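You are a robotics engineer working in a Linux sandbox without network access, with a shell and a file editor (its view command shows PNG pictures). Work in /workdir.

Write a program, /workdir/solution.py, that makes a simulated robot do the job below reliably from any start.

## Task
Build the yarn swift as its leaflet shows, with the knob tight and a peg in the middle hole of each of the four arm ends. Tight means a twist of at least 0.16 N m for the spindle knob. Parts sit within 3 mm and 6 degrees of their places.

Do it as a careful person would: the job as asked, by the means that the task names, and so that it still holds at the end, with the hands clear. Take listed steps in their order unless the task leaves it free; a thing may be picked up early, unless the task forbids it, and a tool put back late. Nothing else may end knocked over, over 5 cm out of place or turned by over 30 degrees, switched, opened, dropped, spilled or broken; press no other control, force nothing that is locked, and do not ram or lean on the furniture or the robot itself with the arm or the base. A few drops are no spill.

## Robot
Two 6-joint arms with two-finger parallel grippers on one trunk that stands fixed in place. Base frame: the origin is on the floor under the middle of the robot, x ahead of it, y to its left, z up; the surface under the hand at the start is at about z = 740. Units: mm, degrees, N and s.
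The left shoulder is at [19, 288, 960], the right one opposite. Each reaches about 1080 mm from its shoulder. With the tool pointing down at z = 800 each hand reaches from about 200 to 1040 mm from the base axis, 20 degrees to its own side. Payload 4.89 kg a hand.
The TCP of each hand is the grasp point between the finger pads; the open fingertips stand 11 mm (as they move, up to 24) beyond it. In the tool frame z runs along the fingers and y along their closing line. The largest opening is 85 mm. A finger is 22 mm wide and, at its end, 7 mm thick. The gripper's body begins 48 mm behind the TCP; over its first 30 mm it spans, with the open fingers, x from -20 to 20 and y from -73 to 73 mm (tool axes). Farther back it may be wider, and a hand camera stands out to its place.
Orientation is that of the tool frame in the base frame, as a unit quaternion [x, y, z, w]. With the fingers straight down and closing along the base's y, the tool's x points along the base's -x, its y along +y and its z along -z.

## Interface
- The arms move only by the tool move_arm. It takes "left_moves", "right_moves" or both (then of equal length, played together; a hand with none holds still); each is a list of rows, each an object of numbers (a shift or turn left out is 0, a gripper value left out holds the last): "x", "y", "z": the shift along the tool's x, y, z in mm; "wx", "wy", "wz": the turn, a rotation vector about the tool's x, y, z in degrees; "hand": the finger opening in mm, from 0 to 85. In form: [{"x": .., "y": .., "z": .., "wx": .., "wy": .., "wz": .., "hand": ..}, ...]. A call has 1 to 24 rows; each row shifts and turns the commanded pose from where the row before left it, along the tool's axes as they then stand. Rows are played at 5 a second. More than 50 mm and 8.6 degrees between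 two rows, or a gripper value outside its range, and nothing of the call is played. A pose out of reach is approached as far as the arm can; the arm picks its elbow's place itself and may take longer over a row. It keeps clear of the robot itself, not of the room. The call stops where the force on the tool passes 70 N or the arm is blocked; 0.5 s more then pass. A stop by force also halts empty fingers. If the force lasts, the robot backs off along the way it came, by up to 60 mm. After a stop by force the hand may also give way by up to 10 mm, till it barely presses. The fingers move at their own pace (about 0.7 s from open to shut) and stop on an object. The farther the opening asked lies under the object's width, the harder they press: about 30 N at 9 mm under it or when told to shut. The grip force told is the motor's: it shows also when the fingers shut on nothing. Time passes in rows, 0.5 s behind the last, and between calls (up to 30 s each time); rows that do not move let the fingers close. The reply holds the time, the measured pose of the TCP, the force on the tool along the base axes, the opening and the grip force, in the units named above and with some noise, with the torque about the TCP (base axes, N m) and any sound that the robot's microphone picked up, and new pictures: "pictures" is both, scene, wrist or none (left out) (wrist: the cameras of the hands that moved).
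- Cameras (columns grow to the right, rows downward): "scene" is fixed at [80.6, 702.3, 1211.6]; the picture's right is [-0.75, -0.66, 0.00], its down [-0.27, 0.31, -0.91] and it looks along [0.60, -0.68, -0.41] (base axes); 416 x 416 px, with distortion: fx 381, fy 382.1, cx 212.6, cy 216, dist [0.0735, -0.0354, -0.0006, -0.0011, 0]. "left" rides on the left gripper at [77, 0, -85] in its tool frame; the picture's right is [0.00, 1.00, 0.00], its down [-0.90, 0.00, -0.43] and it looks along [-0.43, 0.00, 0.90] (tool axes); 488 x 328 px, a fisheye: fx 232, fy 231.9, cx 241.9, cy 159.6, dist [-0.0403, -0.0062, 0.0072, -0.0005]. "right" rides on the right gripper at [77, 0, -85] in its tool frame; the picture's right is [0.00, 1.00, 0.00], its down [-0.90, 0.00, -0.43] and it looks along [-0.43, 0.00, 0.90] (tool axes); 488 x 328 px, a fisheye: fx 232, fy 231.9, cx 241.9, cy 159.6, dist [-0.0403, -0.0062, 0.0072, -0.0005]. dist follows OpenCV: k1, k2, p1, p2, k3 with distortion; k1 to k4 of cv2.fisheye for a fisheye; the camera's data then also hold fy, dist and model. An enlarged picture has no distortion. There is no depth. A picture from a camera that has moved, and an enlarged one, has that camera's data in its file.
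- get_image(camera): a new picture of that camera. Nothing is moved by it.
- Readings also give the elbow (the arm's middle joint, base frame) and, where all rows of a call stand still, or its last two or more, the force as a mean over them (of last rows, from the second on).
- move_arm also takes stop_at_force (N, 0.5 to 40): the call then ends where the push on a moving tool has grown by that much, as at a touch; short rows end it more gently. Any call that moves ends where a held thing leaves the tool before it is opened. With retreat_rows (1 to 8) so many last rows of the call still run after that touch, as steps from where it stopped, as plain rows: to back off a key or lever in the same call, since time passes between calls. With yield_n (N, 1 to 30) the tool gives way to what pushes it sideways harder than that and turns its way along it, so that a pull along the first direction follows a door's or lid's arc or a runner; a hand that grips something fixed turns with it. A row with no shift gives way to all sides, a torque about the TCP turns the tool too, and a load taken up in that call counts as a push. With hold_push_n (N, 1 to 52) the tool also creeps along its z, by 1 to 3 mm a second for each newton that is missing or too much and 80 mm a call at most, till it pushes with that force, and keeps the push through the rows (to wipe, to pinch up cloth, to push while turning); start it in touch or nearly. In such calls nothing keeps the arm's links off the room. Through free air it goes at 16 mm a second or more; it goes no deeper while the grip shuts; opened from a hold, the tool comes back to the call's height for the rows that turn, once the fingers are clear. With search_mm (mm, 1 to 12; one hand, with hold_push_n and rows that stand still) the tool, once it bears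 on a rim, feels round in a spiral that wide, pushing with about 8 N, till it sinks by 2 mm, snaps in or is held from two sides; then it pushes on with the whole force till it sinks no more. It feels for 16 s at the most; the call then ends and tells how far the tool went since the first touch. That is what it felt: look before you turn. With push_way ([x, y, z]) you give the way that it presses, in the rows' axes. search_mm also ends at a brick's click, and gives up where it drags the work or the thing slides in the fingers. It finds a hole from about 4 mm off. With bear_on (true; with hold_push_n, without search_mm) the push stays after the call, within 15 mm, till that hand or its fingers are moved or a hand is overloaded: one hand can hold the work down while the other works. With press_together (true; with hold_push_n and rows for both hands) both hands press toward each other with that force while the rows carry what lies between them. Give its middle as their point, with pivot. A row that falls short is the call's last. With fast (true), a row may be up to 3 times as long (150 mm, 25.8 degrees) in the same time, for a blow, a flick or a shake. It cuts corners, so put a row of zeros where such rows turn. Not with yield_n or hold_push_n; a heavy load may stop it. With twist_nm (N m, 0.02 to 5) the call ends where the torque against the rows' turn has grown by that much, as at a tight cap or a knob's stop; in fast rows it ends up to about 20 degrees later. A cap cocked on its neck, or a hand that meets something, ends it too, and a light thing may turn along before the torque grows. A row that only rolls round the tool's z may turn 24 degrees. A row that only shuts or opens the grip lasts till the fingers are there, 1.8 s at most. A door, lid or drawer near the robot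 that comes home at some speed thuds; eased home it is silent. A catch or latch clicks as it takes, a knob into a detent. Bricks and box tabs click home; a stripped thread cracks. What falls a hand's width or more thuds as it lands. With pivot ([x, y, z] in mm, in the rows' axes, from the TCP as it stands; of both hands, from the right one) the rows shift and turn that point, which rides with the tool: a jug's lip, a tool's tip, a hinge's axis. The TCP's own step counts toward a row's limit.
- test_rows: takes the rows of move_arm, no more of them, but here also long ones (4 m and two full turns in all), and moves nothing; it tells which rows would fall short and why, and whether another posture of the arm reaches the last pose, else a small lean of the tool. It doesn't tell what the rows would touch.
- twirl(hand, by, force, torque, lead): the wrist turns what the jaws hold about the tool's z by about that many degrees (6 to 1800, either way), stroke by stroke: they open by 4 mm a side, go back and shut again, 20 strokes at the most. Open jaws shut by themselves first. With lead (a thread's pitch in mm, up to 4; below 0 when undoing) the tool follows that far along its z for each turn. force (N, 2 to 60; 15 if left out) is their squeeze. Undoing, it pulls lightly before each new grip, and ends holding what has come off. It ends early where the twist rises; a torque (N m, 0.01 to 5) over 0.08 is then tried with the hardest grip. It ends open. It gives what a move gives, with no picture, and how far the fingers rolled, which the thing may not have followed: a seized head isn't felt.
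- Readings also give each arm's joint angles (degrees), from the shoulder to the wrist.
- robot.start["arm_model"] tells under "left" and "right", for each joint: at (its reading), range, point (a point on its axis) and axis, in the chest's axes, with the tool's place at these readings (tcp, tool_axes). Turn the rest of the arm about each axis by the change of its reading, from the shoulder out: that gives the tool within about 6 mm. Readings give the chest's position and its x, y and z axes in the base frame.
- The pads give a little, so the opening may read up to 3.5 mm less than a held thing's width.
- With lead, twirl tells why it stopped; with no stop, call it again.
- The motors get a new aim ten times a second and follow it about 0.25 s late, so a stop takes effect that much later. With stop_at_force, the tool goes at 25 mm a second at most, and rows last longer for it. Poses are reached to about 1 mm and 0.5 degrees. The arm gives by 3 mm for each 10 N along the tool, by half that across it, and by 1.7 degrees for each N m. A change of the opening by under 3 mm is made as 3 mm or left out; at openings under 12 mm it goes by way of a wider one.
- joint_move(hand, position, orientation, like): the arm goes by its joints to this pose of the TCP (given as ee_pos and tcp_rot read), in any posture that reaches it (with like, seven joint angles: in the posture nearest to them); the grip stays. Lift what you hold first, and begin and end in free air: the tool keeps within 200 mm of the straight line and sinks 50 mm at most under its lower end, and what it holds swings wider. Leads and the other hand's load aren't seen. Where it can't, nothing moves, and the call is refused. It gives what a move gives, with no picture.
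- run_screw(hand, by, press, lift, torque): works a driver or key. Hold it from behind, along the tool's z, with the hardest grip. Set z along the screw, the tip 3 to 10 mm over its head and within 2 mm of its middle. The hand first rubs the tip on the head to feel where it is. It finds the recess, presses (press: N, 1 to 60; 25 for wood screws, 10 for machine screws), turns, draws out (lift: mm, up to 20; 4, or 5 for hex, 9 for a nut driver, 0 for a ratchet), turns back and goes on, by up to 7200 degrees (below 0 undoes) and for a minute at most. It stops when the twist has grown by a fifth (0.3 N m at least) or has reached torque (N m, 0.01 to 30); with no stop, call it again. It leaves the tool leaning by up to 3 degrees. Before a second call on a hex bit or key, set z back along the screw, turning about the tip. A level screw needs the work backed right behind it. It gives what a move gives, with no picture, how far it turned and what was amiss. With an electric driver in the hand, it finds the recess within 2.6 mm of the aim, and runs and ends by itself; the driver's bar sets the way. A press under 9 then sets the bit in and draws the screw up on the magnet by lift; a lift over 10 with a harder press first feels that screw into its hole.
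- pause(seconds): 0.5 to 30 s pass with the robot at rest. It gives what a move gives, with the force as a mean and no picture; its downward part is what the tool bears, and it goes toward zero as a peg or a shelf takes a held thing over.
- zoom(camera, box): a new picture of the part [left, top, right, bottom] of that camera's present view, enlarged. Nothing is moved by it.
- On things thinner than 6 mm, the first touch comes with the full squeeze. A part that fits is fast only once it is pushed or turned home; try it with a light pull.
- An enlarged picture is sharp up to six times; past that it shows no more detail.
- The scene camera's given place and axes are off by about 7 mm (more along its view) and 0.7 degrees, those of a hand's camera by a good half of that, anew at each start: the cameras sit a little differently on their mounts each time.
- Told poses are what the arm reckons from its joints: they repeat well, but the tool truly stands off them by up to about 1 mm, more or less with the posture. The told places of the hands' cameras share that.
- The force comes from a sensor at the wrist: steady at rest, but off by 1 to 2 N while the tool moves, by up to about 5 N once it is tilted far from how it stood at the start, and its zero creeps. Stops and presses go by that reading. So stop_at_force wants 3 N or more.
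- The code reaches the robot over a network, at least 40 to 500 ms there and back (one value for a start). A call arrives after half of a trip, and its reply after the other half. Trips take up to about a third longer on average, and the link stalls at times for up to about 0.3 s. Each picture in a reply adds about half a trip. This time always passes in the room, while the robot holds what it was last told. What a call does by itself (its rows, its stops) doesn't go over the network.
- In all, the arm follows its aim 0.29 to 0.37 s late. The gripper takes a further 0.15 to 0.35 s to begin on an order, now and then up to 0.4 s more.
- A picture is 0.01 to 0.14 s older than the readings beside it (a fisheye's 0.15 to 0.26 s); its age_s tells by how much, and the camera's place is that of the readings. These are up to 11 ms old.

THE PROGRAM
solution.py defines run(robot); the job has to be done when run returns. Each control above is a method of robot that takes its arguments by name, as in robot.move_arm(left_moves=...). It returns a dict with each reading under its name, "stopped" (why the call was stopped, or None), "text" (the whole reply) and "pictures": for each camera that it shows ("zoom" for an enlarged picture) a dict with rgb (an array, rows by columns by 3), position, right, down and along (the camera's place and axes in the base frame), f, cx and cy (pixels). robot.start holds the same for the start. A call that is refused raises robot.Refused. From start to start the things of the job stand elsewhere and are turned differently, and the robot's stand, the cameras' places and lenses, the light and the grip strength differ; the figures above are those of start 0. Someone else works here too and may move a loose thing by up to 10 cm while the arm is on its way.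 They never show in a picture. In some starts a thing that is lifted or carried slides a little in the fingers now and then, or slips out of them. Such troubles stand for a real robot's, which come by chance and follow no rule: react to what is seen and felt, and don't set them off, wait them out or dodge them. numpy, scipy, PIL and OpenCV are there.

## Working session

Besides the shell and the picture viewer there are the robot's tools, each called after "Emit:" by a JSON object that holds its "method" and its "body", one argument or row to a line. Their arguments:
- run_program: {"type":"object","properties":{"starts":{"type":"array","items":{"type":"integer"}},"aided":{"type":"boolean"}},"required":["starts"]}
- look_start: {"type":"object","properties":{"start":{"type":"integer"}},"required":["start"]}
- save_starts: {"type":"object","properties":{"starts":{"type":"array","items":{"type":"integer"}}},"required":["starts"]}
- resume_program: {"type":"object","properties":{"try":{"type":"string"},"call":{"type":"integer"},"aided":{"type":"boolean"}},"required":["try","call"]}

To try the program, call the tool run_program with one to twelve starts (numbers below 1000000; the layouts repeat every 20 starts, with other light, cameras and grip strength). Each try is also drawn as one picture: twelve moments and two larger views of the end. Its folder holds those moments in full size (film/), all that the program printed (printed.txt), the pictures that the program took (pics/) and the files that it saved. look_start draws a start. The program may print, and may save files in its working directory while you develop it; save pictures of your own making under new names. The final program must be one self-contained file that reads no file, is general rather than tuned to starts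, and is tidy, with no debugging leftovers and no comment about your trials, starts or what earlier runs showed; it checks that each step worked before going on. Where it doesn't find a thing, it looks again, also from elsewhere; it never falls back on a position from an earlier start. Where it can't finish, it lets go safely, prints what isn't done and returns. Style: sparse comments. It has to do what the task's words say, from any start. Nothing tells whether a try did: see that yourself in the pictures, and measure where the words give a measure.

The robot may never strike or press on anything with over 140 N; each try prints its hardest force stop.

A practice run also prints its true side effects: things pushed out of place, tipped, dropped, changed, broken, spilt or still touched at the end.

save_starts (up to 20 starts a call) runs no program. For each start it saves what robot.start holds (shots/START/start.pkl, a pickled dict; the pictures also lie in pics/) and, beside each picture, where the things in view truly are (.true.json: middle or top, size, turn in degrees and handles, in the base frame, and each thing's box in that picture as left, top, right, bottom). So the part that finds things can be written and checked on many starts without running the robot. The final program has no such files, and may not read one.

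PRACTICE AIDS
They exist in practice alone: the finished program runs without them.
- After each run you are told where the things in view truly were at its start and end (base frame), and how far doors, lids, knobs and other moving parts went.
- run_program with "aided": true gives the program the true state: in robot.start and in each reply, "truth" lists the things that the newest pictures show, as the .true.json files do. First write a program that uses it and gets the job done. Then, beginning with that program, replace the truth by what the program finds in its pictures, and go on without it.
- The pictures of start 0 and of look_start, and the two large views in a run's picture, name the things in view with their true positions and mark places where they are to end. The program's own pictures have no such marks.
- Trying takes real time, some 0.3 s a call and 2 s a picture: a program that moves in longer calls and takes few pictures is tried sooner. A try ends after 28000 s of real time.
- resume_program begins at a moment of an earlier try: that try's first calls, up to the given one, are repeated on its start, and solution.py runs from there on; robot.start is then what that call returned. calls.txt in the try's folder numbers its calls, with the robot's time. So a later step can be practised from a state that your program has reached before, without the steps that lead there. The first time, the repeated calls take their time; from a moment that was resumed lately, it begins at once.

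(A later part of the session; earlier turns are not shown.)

```bash
cd /workdir; cat src/f_bench.py
```

```text
# ---------------------------------------------------------------- what lies where

HOVER = 80


@cache
def grips(kind):
    """Tool poses to take a part at, in its own frame, and a cost for each. Bars are taken beside their hole."""
    heights = {'spindle foot': 39, 'collar': 19, 'knob': 18, 'peg': 73}
    if kind in heights:
        beside, ways = 0, list(product([0], [0] if kind == 'peg' else (0, -22, 22), range(0, 360, 15)))
    else:
        beside, ways = 24 + 0.4 * WIDTHS[kind], [(*way, yaw) for way in ((0, 0), (18, 0), (0, -20), (20, 20)) for yaw in (0, 180)]
    poses = [level(0, 0, heights.get(kind, 14 + abs(lean) / 8), yaw) @ DOWN @ shift(-beside - more) @ turn(Y, lean) @ shift(z=-12)
             for more, lean, yaw in ways]
    return np.array(poses), np.array([more / 10 + abs(lean) / 8 for more, lean, _ in ways])


def alike(kind, pose):
    """The poses that are the same for this part."""
    return [pose @ turn(Z, yaw) for yaw in range(0, 360, 90 if kind in ROUND else 180)]


def room(kind, poses, stage):
    """For a part lying at these poses in the swift's frame: its gap, and its hand's, to the swift's first parts."""
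    zones = [rod(62, -99, 99)]
    for earlier in ORDER[:stage]:
        x, y, _ = np.abs(apply(SEATS[earlier], SHAPES[earlier].high))
        zones.append(block(-x, x, -y, y, -99, 99))
    built = [Thing('zone', shift(), Shape(zones))]
    fingers = lattice(np.linspace(-20, 20, 3), np.linspace(-66, 66, 7)).reshape(-1, 3)
    for_hand = [clearance(apply(grip, fingers), poses, built) for grip in grips(kind)[0][slice(0, 12, 2) if kind in ROUND else slice(2)]]
    return np.minimum(clearance(footprint(kind), poses, built), np.max(for_hand, 0))


def footprint(kind):
    x, y, _ = SHAPES[kind].high
    if kind in ROUND:
        return ring(12) * x + 8 * Z
    return lattice(np.linspace(-x, x, int(x / 7)), (-y, y)).reshape(-1, 3) + 8 * Z


class Bench:
    """Keeps track of the things, looks for them and plans the ways between them."""

    def __init__(self, robot):
        self.robot = robot
        self.hands = [Hand(robot, 'left'), Hand(robot, 'right')]
        self.mat = self.base = None
        self.loose, self.built, self.filled = {}, [], []
        self.spin = 0.0

    def hole(self, end):
        """The mouth of the middle hole in one of the arm ends 0 to 3; the even ones are the pale arm's."""
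        return self.base @ turn(Z, self.spin + 90 * end) @ shift(145, 0, 64)

    def seat(self, kind):
        return self.base @ turn(Z, self.spin if 'arm' in kind else 0) @ SEATS[kind]

    def swift(self):
        return ([Thing(kind, self.seat(kind)) for kind in self.built]
                + [Thing('peg', self.hole(end) @ shift(z=-14)) for end in self.filled])

    def things(self, but=None):
        return [thing for name, thing in self.loose.items() if name != but] + self.swift() + [Thing('behind', self.mat)]

    def nearest(self, place):
        return min(self.hands, key=lambda hand: norm(hand.pose[:3, 3] - place))

    # ------------------------------------------------------------ moving about

    def travel(self, hand, goal, opening=None):
        """Goes to a pose by the lowest way that is clear of everything."""
        points = gripper(round(max(hand.width, opening or 0))).surface
        points = np.r_[points, hand.held.surface] if hand.held else points
        best, route = 3, None
        for height in np.arange(max(hand.aim[2, 3], goal[2, 3]), 1120, 15):
            up, over = (shift(z=height - T[2, 3]) @ T for T in (hand.aim, goal))
            way = over[:3, 3] - up[:3, 3]
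            for stops in ([up, over], [up, shift(*way) @ up, over], [up, shift(*-way) @ over, over]):
                poses = [up] + [T for a, b in zip(stops, stops[1:]) for T in hand.line(a, b, 12)]
                merit = min(clearance(points, poses, self.things()).min(), 12, REACH + 17 - hand.posture(poses)[0].max())
                if merit > best + 0.5:
                    best, route = merit, stops
                if best > 11.5:
                    break
            if best > 11.5:
                break
        if route is None:
            raise Trouble(f'no clear way for the {hand.side} hand')
        note('travel', hand.side, best, route[0][2, 3], len(route)) if best < 11.5 else None  #dev
        stops = [hand.aim, *route, goal]
        hand.move(*[b for a, b in zip(stops, stops[1:-1]) if not np.allclose(a, b) and not np.allclose(b, goal)], goal,
                  opening=opening, settle=2)

    def rest(self, hand):
        goal = self.mat @ level(-150, 430 * hand.sign, 270) @ DOWN
        if norm((hand.pose - goal)[:3, 3]) > 30:
            self.travel(hand, goal)

    def give_way_to(self, hand):
        self.rest(self.hands[1 - self.hands.index(hand)])

    # ------------------------------------------------------------ looking

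    def find_mat(self):
        views = [View(picture) for picture in self.robot.start['pictures'].values()]
        for spread in (200, 320, None):
            found = next(candidates('mat', views, shift(680, 0, MAT_Z), (450, 800), np.arange(-15, 16, 1.5), 6), None)
            note('mat', found and (say(found[0].pose), found[1]))  #dev
            if found and found[1] > 0.28:
                self.mat = found[0].pose
                return
            if spread is None:
                raise Trouble('the mat with the parts was not found')
            for hand in self.hands:
                hand.move(level(620, spread * hand.sign, 1100) @ DOWN, settle=2)
            views = [hand.look() for hand in self.hands]

    def spot(self, kind, views, height=0):
        """Searches the mat for a thing, and confirms it in an enlarged picture."""
        others, guesses = self.things(), []
        taken = [thing for thing in others if height == 0 and thing.place[2] < MAT_Z + 5]
        found = candidates(kind, views, self.mat @ shift(z=height), (225, 465), np.arange(0, 180, 3))
        free = ((guess, score) for guess, score in islice(found, 40) if all(t.gap(guess.place + 5 * Z) > 8 for t in taken))
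        for guess, score in islice(free, 6 if kind in ROUND else 3):
            eye = min(views, key=lambda view: norm(view.eye - guess.place))
            thing, share = fit(guess, [eye], (10, 10, 0, 0, 0, 3), others)
            guesses.append((score + share * (1 if kind in ROUND else 0.3), thing, self.hands[views.index(eye)]))
        for _, thing, hand in sorted(guesses, key=lambda guess: -guess[0])[:2]:
            view = hand.zoom(thing.surface)
            thing, share = fit(thing, [view], (4, 4, 0, 0, 0, 1.5), others)
            upright = 'foot' in kind and fit(Thing('spindle', thing.pose), [view], (2, 2, 0, 0, 0, 0))[1]
            note('spot', kind, hand.side, say(thing.pose), share, upright, off(thing))  #dev
            if share > 0.55 and (upright > 0.5) == (kind == 'spindle foot'):
                return thing
        return None

    def survey(self, wanted):
        """Finds the swift as far as it is built, and the wanted things; looks from other places for what is missing."""
        missing = ['swift'] * bool(self.built) + list(wanted)
        known, self.loose = self.loose, {name: thing for name, thing in self.loose.items() if name not in wanted}
        for x, y, z, yaw in ((-40, 210, 300, 0), (40, 170, 260, 0), (-50, 300, 230, -25), (-20, 150, 280, 40)):
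            for hand in self.hands:
                self.travel(hand, self.mat @ level(x, y * hand.sign, z, yaw * hand.sign) @ DOWN, None if hand.held else 85)
            views = [hand.look() for hand in self.hands]
            found = next(candidates('mat', views, self.mat, (230, 470), np.arange(-2, 2.1, 0.5)), None)
            if found and not known.get('knob') and not self.built:
                self.mat = found[0].pose
            for name in list(missing):
                if name == 'swift' and self.find_swift(views):
                    missing.remove(name)
                elif name != 'swift' and (thing := self.spot(name, views)):
                    self.loose[name] = thing
                    missing.remove(name)
            if not missing:
                return
        raise Trouble('not found: ' + ', '.join(missing))

    def find_swift(self, views):
        kind = 'feet' if 'cross foot' in self.built else 'spindle foot'
        built, filled, self.built, self.filled = self.built, self.filled, [], []
        try:
            feet = self.spot(kind, views)
            top = 'arms' if 'dark arm' in built else 'pale arm'
            arms = self.spot(top, views, 48) if 'pale arm' in built else feet
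        finally:
            self.built, self.filled = built, filled
        if not feet or not arms or norm((arms.place - feet.place)[:2]) > 8:
            return False
        before = yaw_of(self.base)
        self.base = level(*feet.place, before + wrap(yaw_of(feet.pose) - before, 90 if kind == 'feet' else 180))
        if 'pale arm' in built:
            self.spin += wrap(yaw_of(arms.pose) + 90 * (top == 'arms') - yaw_of(self.base) - self.spin, 180)
        return True

    def inspect(self, hand, thing, spread, others, axes=None, least=0.55, more=()):
        """Measures a thing where it is expected, in an enlarged picture."""
        points = thing.surface
        view = hand.zoom(points[norm(points - thing.place) < 140])
        found, share = fit(thing, [view, *more], spread, others, axes)
        note('see', thing.kind, say(inv(thing.pose) @ found.pose), share, off(found))  #dev
        if share < least:
            raise Trouble(f'the {thing.kind} is not where it should be')
        return found

    def locate(self, hand):
        """Measures where the swift stands and how its arms are turned."""
        feet = Thing('feet' if 'cross foot' in self.built else 'spindle foot', self.base)
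        if 'pale arm' in self.built:
            arms = Thing('arms', self.seat('dark arm')) if 'dark arm' in self.built else Thing('pale arm', self.seat('pale arm'))
            found = self.inspect(hand, arms, (5, 5, 1.5, 1, 1, 4), self.things())
            heading = yaw_of(self.base) + self.spin + wrap(yaw_of(found.pose) - yaw_of(arms.pose))
        self.base = self.inspect(hand, feet, (6, 6, 1.5, 0, 0, 2), self.things(), least=0.45).pose
        if 'pale arm' in self.built:
            self.spin = wrap(heading - yaw_of(self.base))

    def measure_load(self, hand):
        """Measures how the held part sits between the fingers."""
        load, hand.held = hand.load, None
        try:
            pads = hand.pose @ shift(z=10)
            found = self.inspect(hand, load, (8, 0.7, 4, 0.7, 8, 0.7), [], pads)
        except Trouble:
            found = load
            raise
        finally:
            hand.held = found.at(inv(hand.pose) @ found.pose)

    def calibrate(self, hand):
        arm = self.loose['pale arm']
        end = np.sign(arm.pose[1, 0]) * hand.sign
        holes = np.array([(end * x, 0, 16) for x in ARM_HOLES[-3:]], float)
        self.give_way_to(hand)
        views = []
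        for yaw, back in ((-90, (70, 40, 162)), (0, (70, -40, 162)), (90, (70, 40, 162)),
                          (90, (30, 0, 75)), (0, (30, 0, 75)), (-90, (30, 0, 75))):
            self.travel(hand, level(*apply(arm.pose, holes[1]), yaw) @ DOWN @ shift(*-np.array(back)))
            views.append(hand.zoom(apply(arm.pose, holes), 20))
        mount = calibrate_mount(views, arm, holes)
        if mount is None:
            raise Trouble(f'the {hand.side} camera could not be calibrated')
        hand.mount = mount

    # ------------------------------------------------------------ planning

    def choose(self, thing, goals, others, hands=None):
        """The cheapest way to move a part to one of the goals: (cost, hand, grip, goal), or None."""
        poses, costs = grips(thing.kind)
        ends = np.array([thing.pose, *goals])[:, None] @ poses
        fingers = gripper(WIDTHS[thing.kind] + 14).surface
        gaps = clearance(fingers, ends, others)
        ways = []
        for hand in hands or self.hands:
            stretch, roll = hand.posture(shift(z=HOVER) @ ends)
            cost = np.maximum(12 - gaps, 0) / 4 + np.maximum(stretch - 750, 0) / 40 + (roll / 150)**2
            cost[(gaps < 2.5) | (stretch > REACH) | (np.abs(roll) > ROLL)] = np.inf
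            cost = costs + cost[0] + cost[1:] + np.abs(roll[1:] - roll[0]) / 300 + stretch[0] / 800
            goal, grip = np.unravel_index(cost.argmin(), cost.shape)
            if cost.min() < np.inf:
                ways.append((cost.min(), hand, poses[grip], goals[goal]))
        return min(ways, key=lambda way: way[0], default=None)

    def spare_spots(self, kind, near):
        """Free places on the mat, the best first, where a part is out of the way and can be fetched again."""
        others = self.things(but=kind)
        yaws = [0] if kind in ROUND else range(0, 180, 15)
        places = lattice(np.linspace(-156, 156, 53), np.linspace(-390, 390, 53)).reshape(-1, 3)
        poses = np.tile([turn(Z, yaw) for yaw in yaws], (len(places), 1, 1))
        poses[:, :3, 3] = places.repeat(len(yaws), 0)
        extent = np.abs(poses[:, :2, 3]) + np.abs(poses[:, :2, :2]) @ SHAPES[kind].high[:2]
        poses = self.mat @ poses[(extent < ((155, 395) if kind in ROUND else (173, 442))).all(1)]
        gaps = clearance(footprint(kind), poses, others)
        poses, gaps = poses[gaps > 7], gaps[gaps > 7]
        if kind in ORDER[1:]:
            gaps = np.minimum(gaps, room(kind, inv(self.base) @ poses, ORDER.index(kind)))
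        stretch = np.min([hand.posture(poses @ shift(z=110) @ DOWN)[0] for hand in self.hands], 0)
        cost = norm(poses[:, :3, 3] - near) / 150 + np.maximum(24 - gaps, 0) / 4 + np.maximum(stretch - 700, 0) / 30
        for i in [i for i in np.argsort(cost) if gaps[i] > 7][:60:4]:
            later = kind == 'peg' or self.choose(Thing(kind, poses[i]), alike(kind, self.seat(kind)), self.fixtures())
            if later:
                yield poses[i]

    def next_move(self):
        """The part to move next and the way to: the next one of the leaflet, or else one that has to make way."""
        kind = ORDER[len(self.built)]
        for other in ORDER[len(self.built) + 1:]:
            if room(other, [inv(self.base) @ self.loose[other].pose], len(self.built) + 1)[0] < 5:
                return other, self.way_aside(other)
        goals, others = alike(kind, self.seat(kind)), self.things(but=kind)
        if way := self.choose(self.loose[kind], goals, others):
            return kind, way
        for other in ORDER[len(self.built) + 1:]:
            if self.choose(self.loose[kind], goals, [thing for thing in others if thing.kind != other]):
                return other, self.way_aside(other)
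        return kind, self.way_aside(kind)

    def way_aside(self, kind):
        thing = self.loose[kind]
        for spot in self.spare_spots(kind, thing.place):
            if not np.allclose(np.abs(inv(spot) @ thing.pose)[:2], np.eye(4)[:2], atol=[0.1, 0.1, 1, 12]):
                if way := self.choose(thing, alike(kind, spot), self.things(but=kind)):
                    return way
        return None

    def rehearse(self, site, limit):
        """What it would cost to build the swift at this site."""
        trial = copy(self)
        trial.base, trial.loose, trial.built = site, dict(self.loose), []
        total = 0
        while len(trial.built) < len(ORDER) and total < limit:
            kind, way = trial.next_move()
            if way is None:
                return np.inf
            total += way[0] + 2
            trial.loose[kind] = Thing(kind, way[3])
            if norm((way[3] - site)[:2, 3]) < 1:
                trial.built.append(trial.loose.pop(kind).kind)
        return total

    def choose_site(self):
        """Where to set the spindle foot down: clear of the fixtures, within reach, and few parts have to make way."""
        places = lattice(np.arange(-30, 91, 5), np.arange(-150, 251, 10)).reshape(-1, 3)
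        sites = self.mat @ np.array([shift(*place) for place in places])[:, None] @ [turn(Z, a) for a in range(0, 180, 5)]
        sites = sites.reshape(-1, 4, 4)
        feet = np.abs(apply(inv(self.mat), sites[:, None, :3, 3] + 130 * ring(4) @ sites[:, :3, :3].transpose(0, 2, 1)))
        arms = np.concatenate([apply(SEATS[kind], footprint(kind)) for kind in ('pale arm', 'dark arm')])
        gaps = clearance(arms, sites, self.fixtures())
        good = (gaps > 12) & (feet[..., 0].max(1) < 160)
        sites, cost = sites[good], np.maximum(25 - gaps[good], 0) / 15
        for stage, kind in enumerate(ORDER):
            if stage:
                gaps = room(kind, inv(sites) @ self.loose[kind].pose, stage)
                cost += np.where(gaps < 8, 5, np.maximum(25 - gaps, 0) / 12)
            stretch = np.min([np.maximum(hand.posture(sites @ shift(z=120) @ DOWN)[0],
                                         hand.posture(self.loose[kind].pose @ shift(z=90) @ DOWN)[0] - 25)
                              for hand in self.hands], 0)
            cost += np.maximum(stretch - 740, 0) / 50
        best, site = 50, None
        for attempt in range(30):
            i = cost.argmin()
            total = self.rehearse(sites[i], best - cost[i]) + cost[i]
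            if total < best:
                best, site = total, sites[i]
            if site is not None and attempt >= 5:
                break
            cost[np.abs(sites - sites[i])[:, :2].reshape(-1, 8) @ [100, 0, 0, 1, 100, 0, 0, 1] < 45] = np.inf
        if site is None:
            raise Trouble('no room for the swift on the mat')
        note('site', say(inv(self.mat) @ site), best)  #dev
        return site

    def fixtures(self):
        return [thing for thing in self.things() if thing.kind not in SEATS]

    def peg_hand(self):
        return self.hands[int(apply(inv(self.mat), self.loose['stand'].place)[1] < 0)]

    def turning_site(self, hand):
        """The nearest place where the arms turn all round, and where this hand and the pegs' hand reach."""
        hubs = apply(self.mat, lattice(np.arange(-30, 60, 5), np.arange(-200, 201, 5)).reshape(-1, 3))
        poses = np.array([shift(*hub) for hub in hubs])
        gaps = clearance(ring(120) * 201 + 45 * Z, poses, self.fixtures())
        arc = [turn(Z, angle) @ shift(145, 0, 155) @ DOWN for angle in range(135, 300, 20)]
        stretch = np.maximum(self.peg_hand().posture(poses[:, None] @ arc)[0].max(1), hand.posture(poses @ shift(z=130) @ DOWN)[0])
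        cost = np.maximum(28 - gaps, 0) / 8 + np.maximum(stretch - 720, 0) / 30 + norm(hubs - self.base[:3, 3]) / 200
        cost[(gaps < 12) | (stretch > REACH)] = np.inf
        if cost.min() == np.inf:
            raise Trouble('no room for the arms to turn')
        note('turning site', apply(inv(self.mat), hubs[cost.argmin()]), gaps[cost.argmin()], stretch[cost.argmin()])  #dev
        return hubs[cost.argmin()]
```

```bash
cd /workdir; cat src/g_job.py
```

```text
# ---------------------------------------------------------------- the job

TIP = 78
TIGHT = 0.22


class Job(Bench):
    def __init__(self, robot):
        super().__init__(robot)
        self.calibrated, self.tight = [], False

    def parts(self):
        """Names of the parts that should be lying on the mat."""
        held = [hand.held.kind for hand in self.hands if hand.held]
        return [kind for kind in ORDER if kind not in self.built + held]

    # ------------------------------------------------------------ handling

    def pick(self, name, hand, grip):
        thing, others = self.loose[name], self.things(but=name)
        width = WIDTHS[thing.kind]
        self.give_way_to(hand)
        self.travel(hand, shift(z=HOVER) @ thing.pose @ grip, width + 14)
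        for height, spread in ((35, 8), (0, 3)):
            thing = self.inspect(hand, thing, (spread, spread, 0, 0, 0, 0 if thing.kind in ROUND else spread / 3), others)
            if not hand.move(shift(z=height) @ thing.pose @ grip, settle=2 * bool(height), stop_at_force=4):
                raise Trouble(f'the hand touched something on its way down to the {thing.kind}')
        hand.grip(max(width - 12, 0))
        note('gripped', name, hand.side, hand.width, hand.force)  #dev
        if abs(hand.width + 1 - width) > 4:
            raise Trouble(f'the fingers did not close on the {thing.kind}')
        hand.held = self.loose.pop(name).at(inv(hand.pose) @ thing.pose)
        hand.rise(20, step=10)

    def release(self, hand):
        kind, hand.held = hand.held.kind, None
        hand.grip(WIDTHS[kind] + 14)
        hand.rise(HOVER - 10, step=25, settle=2)

    def put(self, hand, goal):
        """Lays the held part on the mat."""
        self.travel(hand, shift(z=20) @ goal @ inv(hand.held.pose))
        self.measure_load(hand)
        tool = goal @ inv(hand.held.pose)
        if hand.move(shift(z=8) @ tool, stop_at_force=4):
            hand.move(shift(z=-4) @ tool, step=2, stop_at_force=3)
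        load = hand.load
        note('put', load.kind, say(inv(goal) @ load.pose), hand.force)  #dev
        if load.place[2] > MAT_Z + 4:
            raise Trouble(f'something is in the way of the {load.kind}')
        self.release(hand)
        spread = (6, 6, 0, 0, 0, 0 if load.kind in ROUND else 2)
        self.loose[load.kind] = self.inspect(hand, load.at(level(*load.place[:2], MAT_Z, yaw_of(load.pose))), spread, self.things())

    def lower(self, hand, height):
        """Slides the held part down the spindle to this height, feeling for the hole or the notch where it catches."""
        for _ in range(4):
            hand.rise(height - 3 - hand.load.place[2], step=2, stop_at_force=3)
            short = hand.load.place[2] - height
            note('lower', hand.held.kind, short, hand.force, bool(hand.stopped))  #dev
            if short < 3.5:
                return True
            if short < 12 and hand.held.kind in ('cross foot', 'dark arm'):
                hand.follow([turn(Z, angle, hand.load.place) @ hand.aim for angle in (1, 2, 1, 0, -1, -2, -1, 0)], hold_push_n=3)
            else:
                hand.follow([hand.aim] * 2, hold_push_n=3, search_mm=2)
            note('felt', hand.load.place[2] - height, hand.force)  #dev
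        return False

    def stack(self, hand, goal):
        """Sets the held part on the spindle."""
        kind = hand.held.kind
        facing = inv(self.seat(kind)) @ goal
        above = TIP - SEATS[kind][2, 3]
        self.travel(hand, shift(z=above + 14) @ goal @ inv(hand.held.pose))
        for _ in range(3):
            self.locate(hand)
            self.measure_load(hand)
            goal = self.seat(kind) @ facing
            fingers = gripper(WIDTHS[kind] + 14).surface
            if clearance(fingers, [goal @ inv(hand.held.pose)], self.swift())[0] < 1.5:
                raise Trouble(f'the {kind} has slid too far in the fingers')
            hand.arrive(shift(z=above + 3) @ goal)
            if self.lower(hand, goal[2, 3] + (6 if kind == 'knob' else 0)):
                break
            hand.rise(self.base[2, 3] + TIP + 14 - hand.load.place[2], step=10, settle=2)
        else:
            raise Trouble(f'the {kind} would not go on the spindle')
        self.release(hand)
        self.built.append(kind)
        if kind != 'knob':
            seated = self.inspect(hand, Thing(kind, goal), (3, 3, 10, 0, 0, 0 if kind in ROUND else 3), self.swift()[:-1] + self.fixtures())
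            if norm(seated.place - goal[:3, 3]) > 3:
                raise Trouble(f'the {kind} is not seated')

    # ------------------------------------------------------------ steps

    def get_ready(self):
        if self.mat is None:
            self.find_mat()
        if len(self.calibrated) < 2:
            self.survey(['stand', 'pale arm'])
        for hand in self.hands:
            if hand not in self.calibrated:
                self.calibrate(hand)
                self.calibrated.append(hand)
        self.survey(['stand'] + self.parts())
        for i, (x, y) in enumerate(product((-30, 30), repeat=2)):
            self.loose[f'peg {i}'] = Thing('peg', self.loose['stand'].pose @ shift(x, y, 2))

    def build(self):
        if not self.built:
            self.base = self.choose_site()
        while len(self.built) < len(ORDER):
            kind, way = self.next_move()
            if way is None:
                raise Trouble(f'no way to move the {kind}')
            _, hand, grip, goal = way
            self.pick(kind, hand, grip)
            if norm((goal - self.base)[:2, 3]) > 1:
                self.put(hand, goal)
            elif self.built:
                self.stack(hand, goal)
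            else:
                self.put(hand, goal)
                self.base = self.loose.pop(kind).pose
                self.built.append(kind)

    def take_knob(self, hand):
        """Grips the knob with the wrist wound back."""
        tools = np.array([level(*self.base[:2, 3], self.base[2, 3] + 96, yaw) @ DOWN for yaw in range(0, 360, 2)])
        tool = tools[np.argmin(np.abs(hand.posture(tools)[1] - hand.sign * (ROLL - 3)))]
        if norm((hand.pose - tool)[:3, 3]) > 10:
            self.travel(hand, shift(z=40) @ tool, 46)
            if not hand.move(tool, stop_at_force=4):
                raise Trouble('the hand touched something on its way down to the knob')
        else:
            hand.grip(42)
            hand.roll(hand.sign * (hand.posture(hand.aim)[1] - hand.posture(tool)[1]), 23)
            hand.move(shift(3, 3, 3) @ tool, tool)
        zero = hand.twist
        hand.grip(20)
        if abs(hand.width - 31) > 4:
            raise Trouble('the fingers did not close on the knob')
        return zero

    def stroke(self, hand):
        """Turns the knob by nearly a turn, or till it resists; tells the twist on it."""
        zero = self.take_knob(hand)
        hand.rise(-1.2)
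        for _ in range(2):
            if not hand.roll(ROLL - 12, 13, twist_nm=0.1) or hand.twist - zero > 0.1:
                break
        note('stroke', hand.twist - zero, hand.force, hand.width, hand.stopped)  #dev
        for step in range(8):
            if not 0.08 < hand.twist - zero < TIGHT or abs(hand.posture(hand.aim)[1]) > ROLL:
                break
            if step == 4:
                hand.rise(-3)
            hand.roll(5, 2.5)
            note('  twist', hand.twist - zero, hand.force)  #dev
        return hand.twist - zero

    def tighten(self):
        """Runs the knob on, slides the swift by it to where the arms can turn, and makes it tight."""
        hand = min(self.hands, key=lambda hand: hand.posture(self.base @ shift(z=130) @ DOWN)[0] + norm((hand.pose - self.base)[:3, 3]) / 4)
        self.give_way_to(hand)
        self.travel(hand, level(*self.base[:2, 3], MAT_Z + 165) @ DOWN, 46)
        self.locate(hand)
        for count in range(12):
            twist = self.stroke(hand)
            if count == 1 or twist >= TIGHT:
                way = (self.turning_site(hand) - self.base[:3, 3]) * [1, 1, 0]
                if norm(way) > 8:
                    self.base = shift(*way) @ self.base
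                    if not hand.move(shift(*way) @ hand.aim, stop_at_force=12):
                        raise Trouble('the swift caught on something')
            if twist >= TIGHT:
                break
        hand.grip(46)
        hand.rise(HOVER, step=25)
        self.survey([])
        knob = self.inspect(self.nearest(self.base[:3, 3]), Thing('knob', self.seat('knob')), (2, 2, 8, 0, 0, 0), self.swift()[:-1], least=0.4)
        if twist < TIGHT:
            raise Trouble('the knob did not get tight')
        self.tight = True

    def carry_round(self, hand, angle):
        """Turns the arms by the peg that the hand holds."""
        count = int(abs(angle) / 6) + 1
        hub, start = self.base[:3, 3], hand.aim
        self.spin = wrap(self.spin + angle)
        if not hand.follow([turn(Z, angle * k / count, hub) @ start for k in range(1, count + 1)], stop_at_force=10):
            raise Trouble('the arms do not turn freely')

    def set_peg(self):
        """Sets a peg in the arm end nearest to the hand, and turns the next end there."""
        hand = self.peg_hand()
        heading = lambda end: yaw_of(self.hole(end))
        front = yaw_of(self.mat) - 110
        end = min(set(range(4)) - set(self.filled), key=lambda end: abs(wrap(heading(end) - front)))
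        goals = [level(*self.hole(end)[:3, 3], 0) @ shift(z=-14)]
        ways = [(way, name) for name in self.loose if name.startswith('peg')
                for way in [self.choose(self.loose[name], alike('peg', goals[0]), self.things(but=name), [hand])] if way]
        if not ways:
            raise Trouble('no way to a peg')
        (_, hand, grip, goal), name = min(ways, key=lambda way: way[0][0])
        self.pick(name, hand, grip)
        tool = level(*self.hole(end)[:3, 3], yaw_of(self.mat) + 45) @ DOWN
        self.travel(hand, shift(z=85 + 16) @ tool)
        self.push_peg(hand, end)
        hand.held = None
        self.filled.append(end)
        if len(self.filled) < 4:
            self.carry_round(hand, wrap(front - 90 - heading(end)))
        else:
            self.carry_round(hand, wrap(-self.spin + 60, 180) - 60 if False else min((-self.spin + 180 * k for k in range(-2, 3)), key=lambda a: abs(wrap(heading(end) - front) + a + 45)))
        hand.grip(34)
        hand.rise(HOVER - 10, step=25, settle=2)
        self.inspect(hand, Thing('peg', self.hole(end) @ shift(z=-14)), (5, 5, 10, 4, 4, 0), self.swift()[:-1])

    def find_hole(self, hand, end):
        arm = Thing('dark arm' if end % 2 else 'pale arm', self.hole(end) @ shift(-145, 0, -16))
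        view = hand.zoom(apply(self.hole(end), lattice((-50, 60), (-20, 20)).reshape(-1, 3)))
        arm, share = fit(arm, [view], (4, 14, 3, 1, 2, 3), self.swift(), self.hole(end))
        note('hole', say(inv(self.hole(end)) @ arm.pose @ shift(145, 0, 16)), share, off(arm))  #dev
        if share < 0.55:
            raise Trouble('the arm is not where it should be')
        return arm.pose @ shift(145, 0, 16)

    def push_peg(self, hand, end):
        """The arm tips under the least push, so the peg is leaned along with it before it is pushed home."""
        for _ in range(3):
            mouth = self.find_hole(hand, end)
            self.spin = wrap(self.spin + wrap(yaw_of(mouth) - yaw_of(self.hole(end))))
            self.measure_load(hand)
            upright = level(*mouth[:3, 3], yaw_of(hand.load.pose))
            hand.arrive(shift(z=3) @ upright)
            hand.rise(-24, step=1.5, stop_at_force=3)
            note('peg touch', hand.load.place - mouth[:3, 3], hand.force, bool(hand.stopped))  #dev
            hand.move(turn(mouth[:3, 1], 5.5, hand.load.place + 2 * Z) @ hand.aim, step=2)
            axis = hand.load.pose[:3, 2]
            hand.move(shift(*-20 * axis) @ hand.aim, step=1.5, stop_at_force=11)
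            depth = mouth[2, 3] - hand.load.place[2]
            note('peg push', depth, hand.force, bool(hand.stopped))  #dev
            if depth > 26:
                hand.move(shift(z=-14) @ upright @ inv(hand.held.pose), step=2)
                note('peg level', hand.force)  #dev
                return
            hand.move(shift(z=-10) @ upright @ inv(hand.held.pose), step=3)
            hand.rise(26, step=5, settle=3)
        raise Trouble('a peg would not go into its hole')

    def set_pegs(self):
        while len(self.filled) < 4:
            self.set_peg()

    def recover(self):
        """After a mishap: hands up, a new look at everything, and a held part back on the mat."""
        for hand in self.hands:
            if hand.pose[2, 3] < MAT_Z + 160:
                if not hand.held:
                    hand.grip(min(max(hand.width + 10, 22), 85))
                hand.rise(MAT_Z + 170 - hand.pose[2, 3], step=15)
        if len(self.calibrated) < 2:
            return
        self.survey(self.parts())
        for hand in self.hands:
            if hand.held:
                self.lay_aside(hand)

    def lay_aside(self, hand):
        kind = hand.held.kind
        fingers = gripper(WIDTHS[kind] + 14).surface
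        for spot in self.spare_spots(kind, hand.load.place):
            for goal in sorted(alike(kind, spot), key=lambda goal: abs(hand.posture(goal @ inv(hand.held.pose))[1])):
                tool = goal @ inv(hand.held.pose)
                if hand.posture(shift(z=HOVER) @ tool)[0] < REACH and clearance(fingers, [tool], self.things())[0] > 4:
                    self.give_way_to(hand)
                    return self.put(hand, goal)
        raise Trouble(f'no free place for the {kind}')

    def work(self):
        steps = [self.get_ready, self.build, self.tighten, self.set_pegs]
        upset = False
        for _ in range(TRIES):
            try:
                if upset:
                    self.recover()
                while steps:
                    steps[0]()
                    steps.pop(0)
                break
            except Trouble as trouble:
                print('Trouble:', trouble)
                note('TROUBLE', trouble)  #dev
                upset = True
        for hand in self.hands:
            self.rest(hand)
        return steps


TRIES = 5


def run(robot):
    left = Job(robot).work()
    print('Not done: ' + ', '.join(step.__name__ for step in left) if left else 'The swift is built.')
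```

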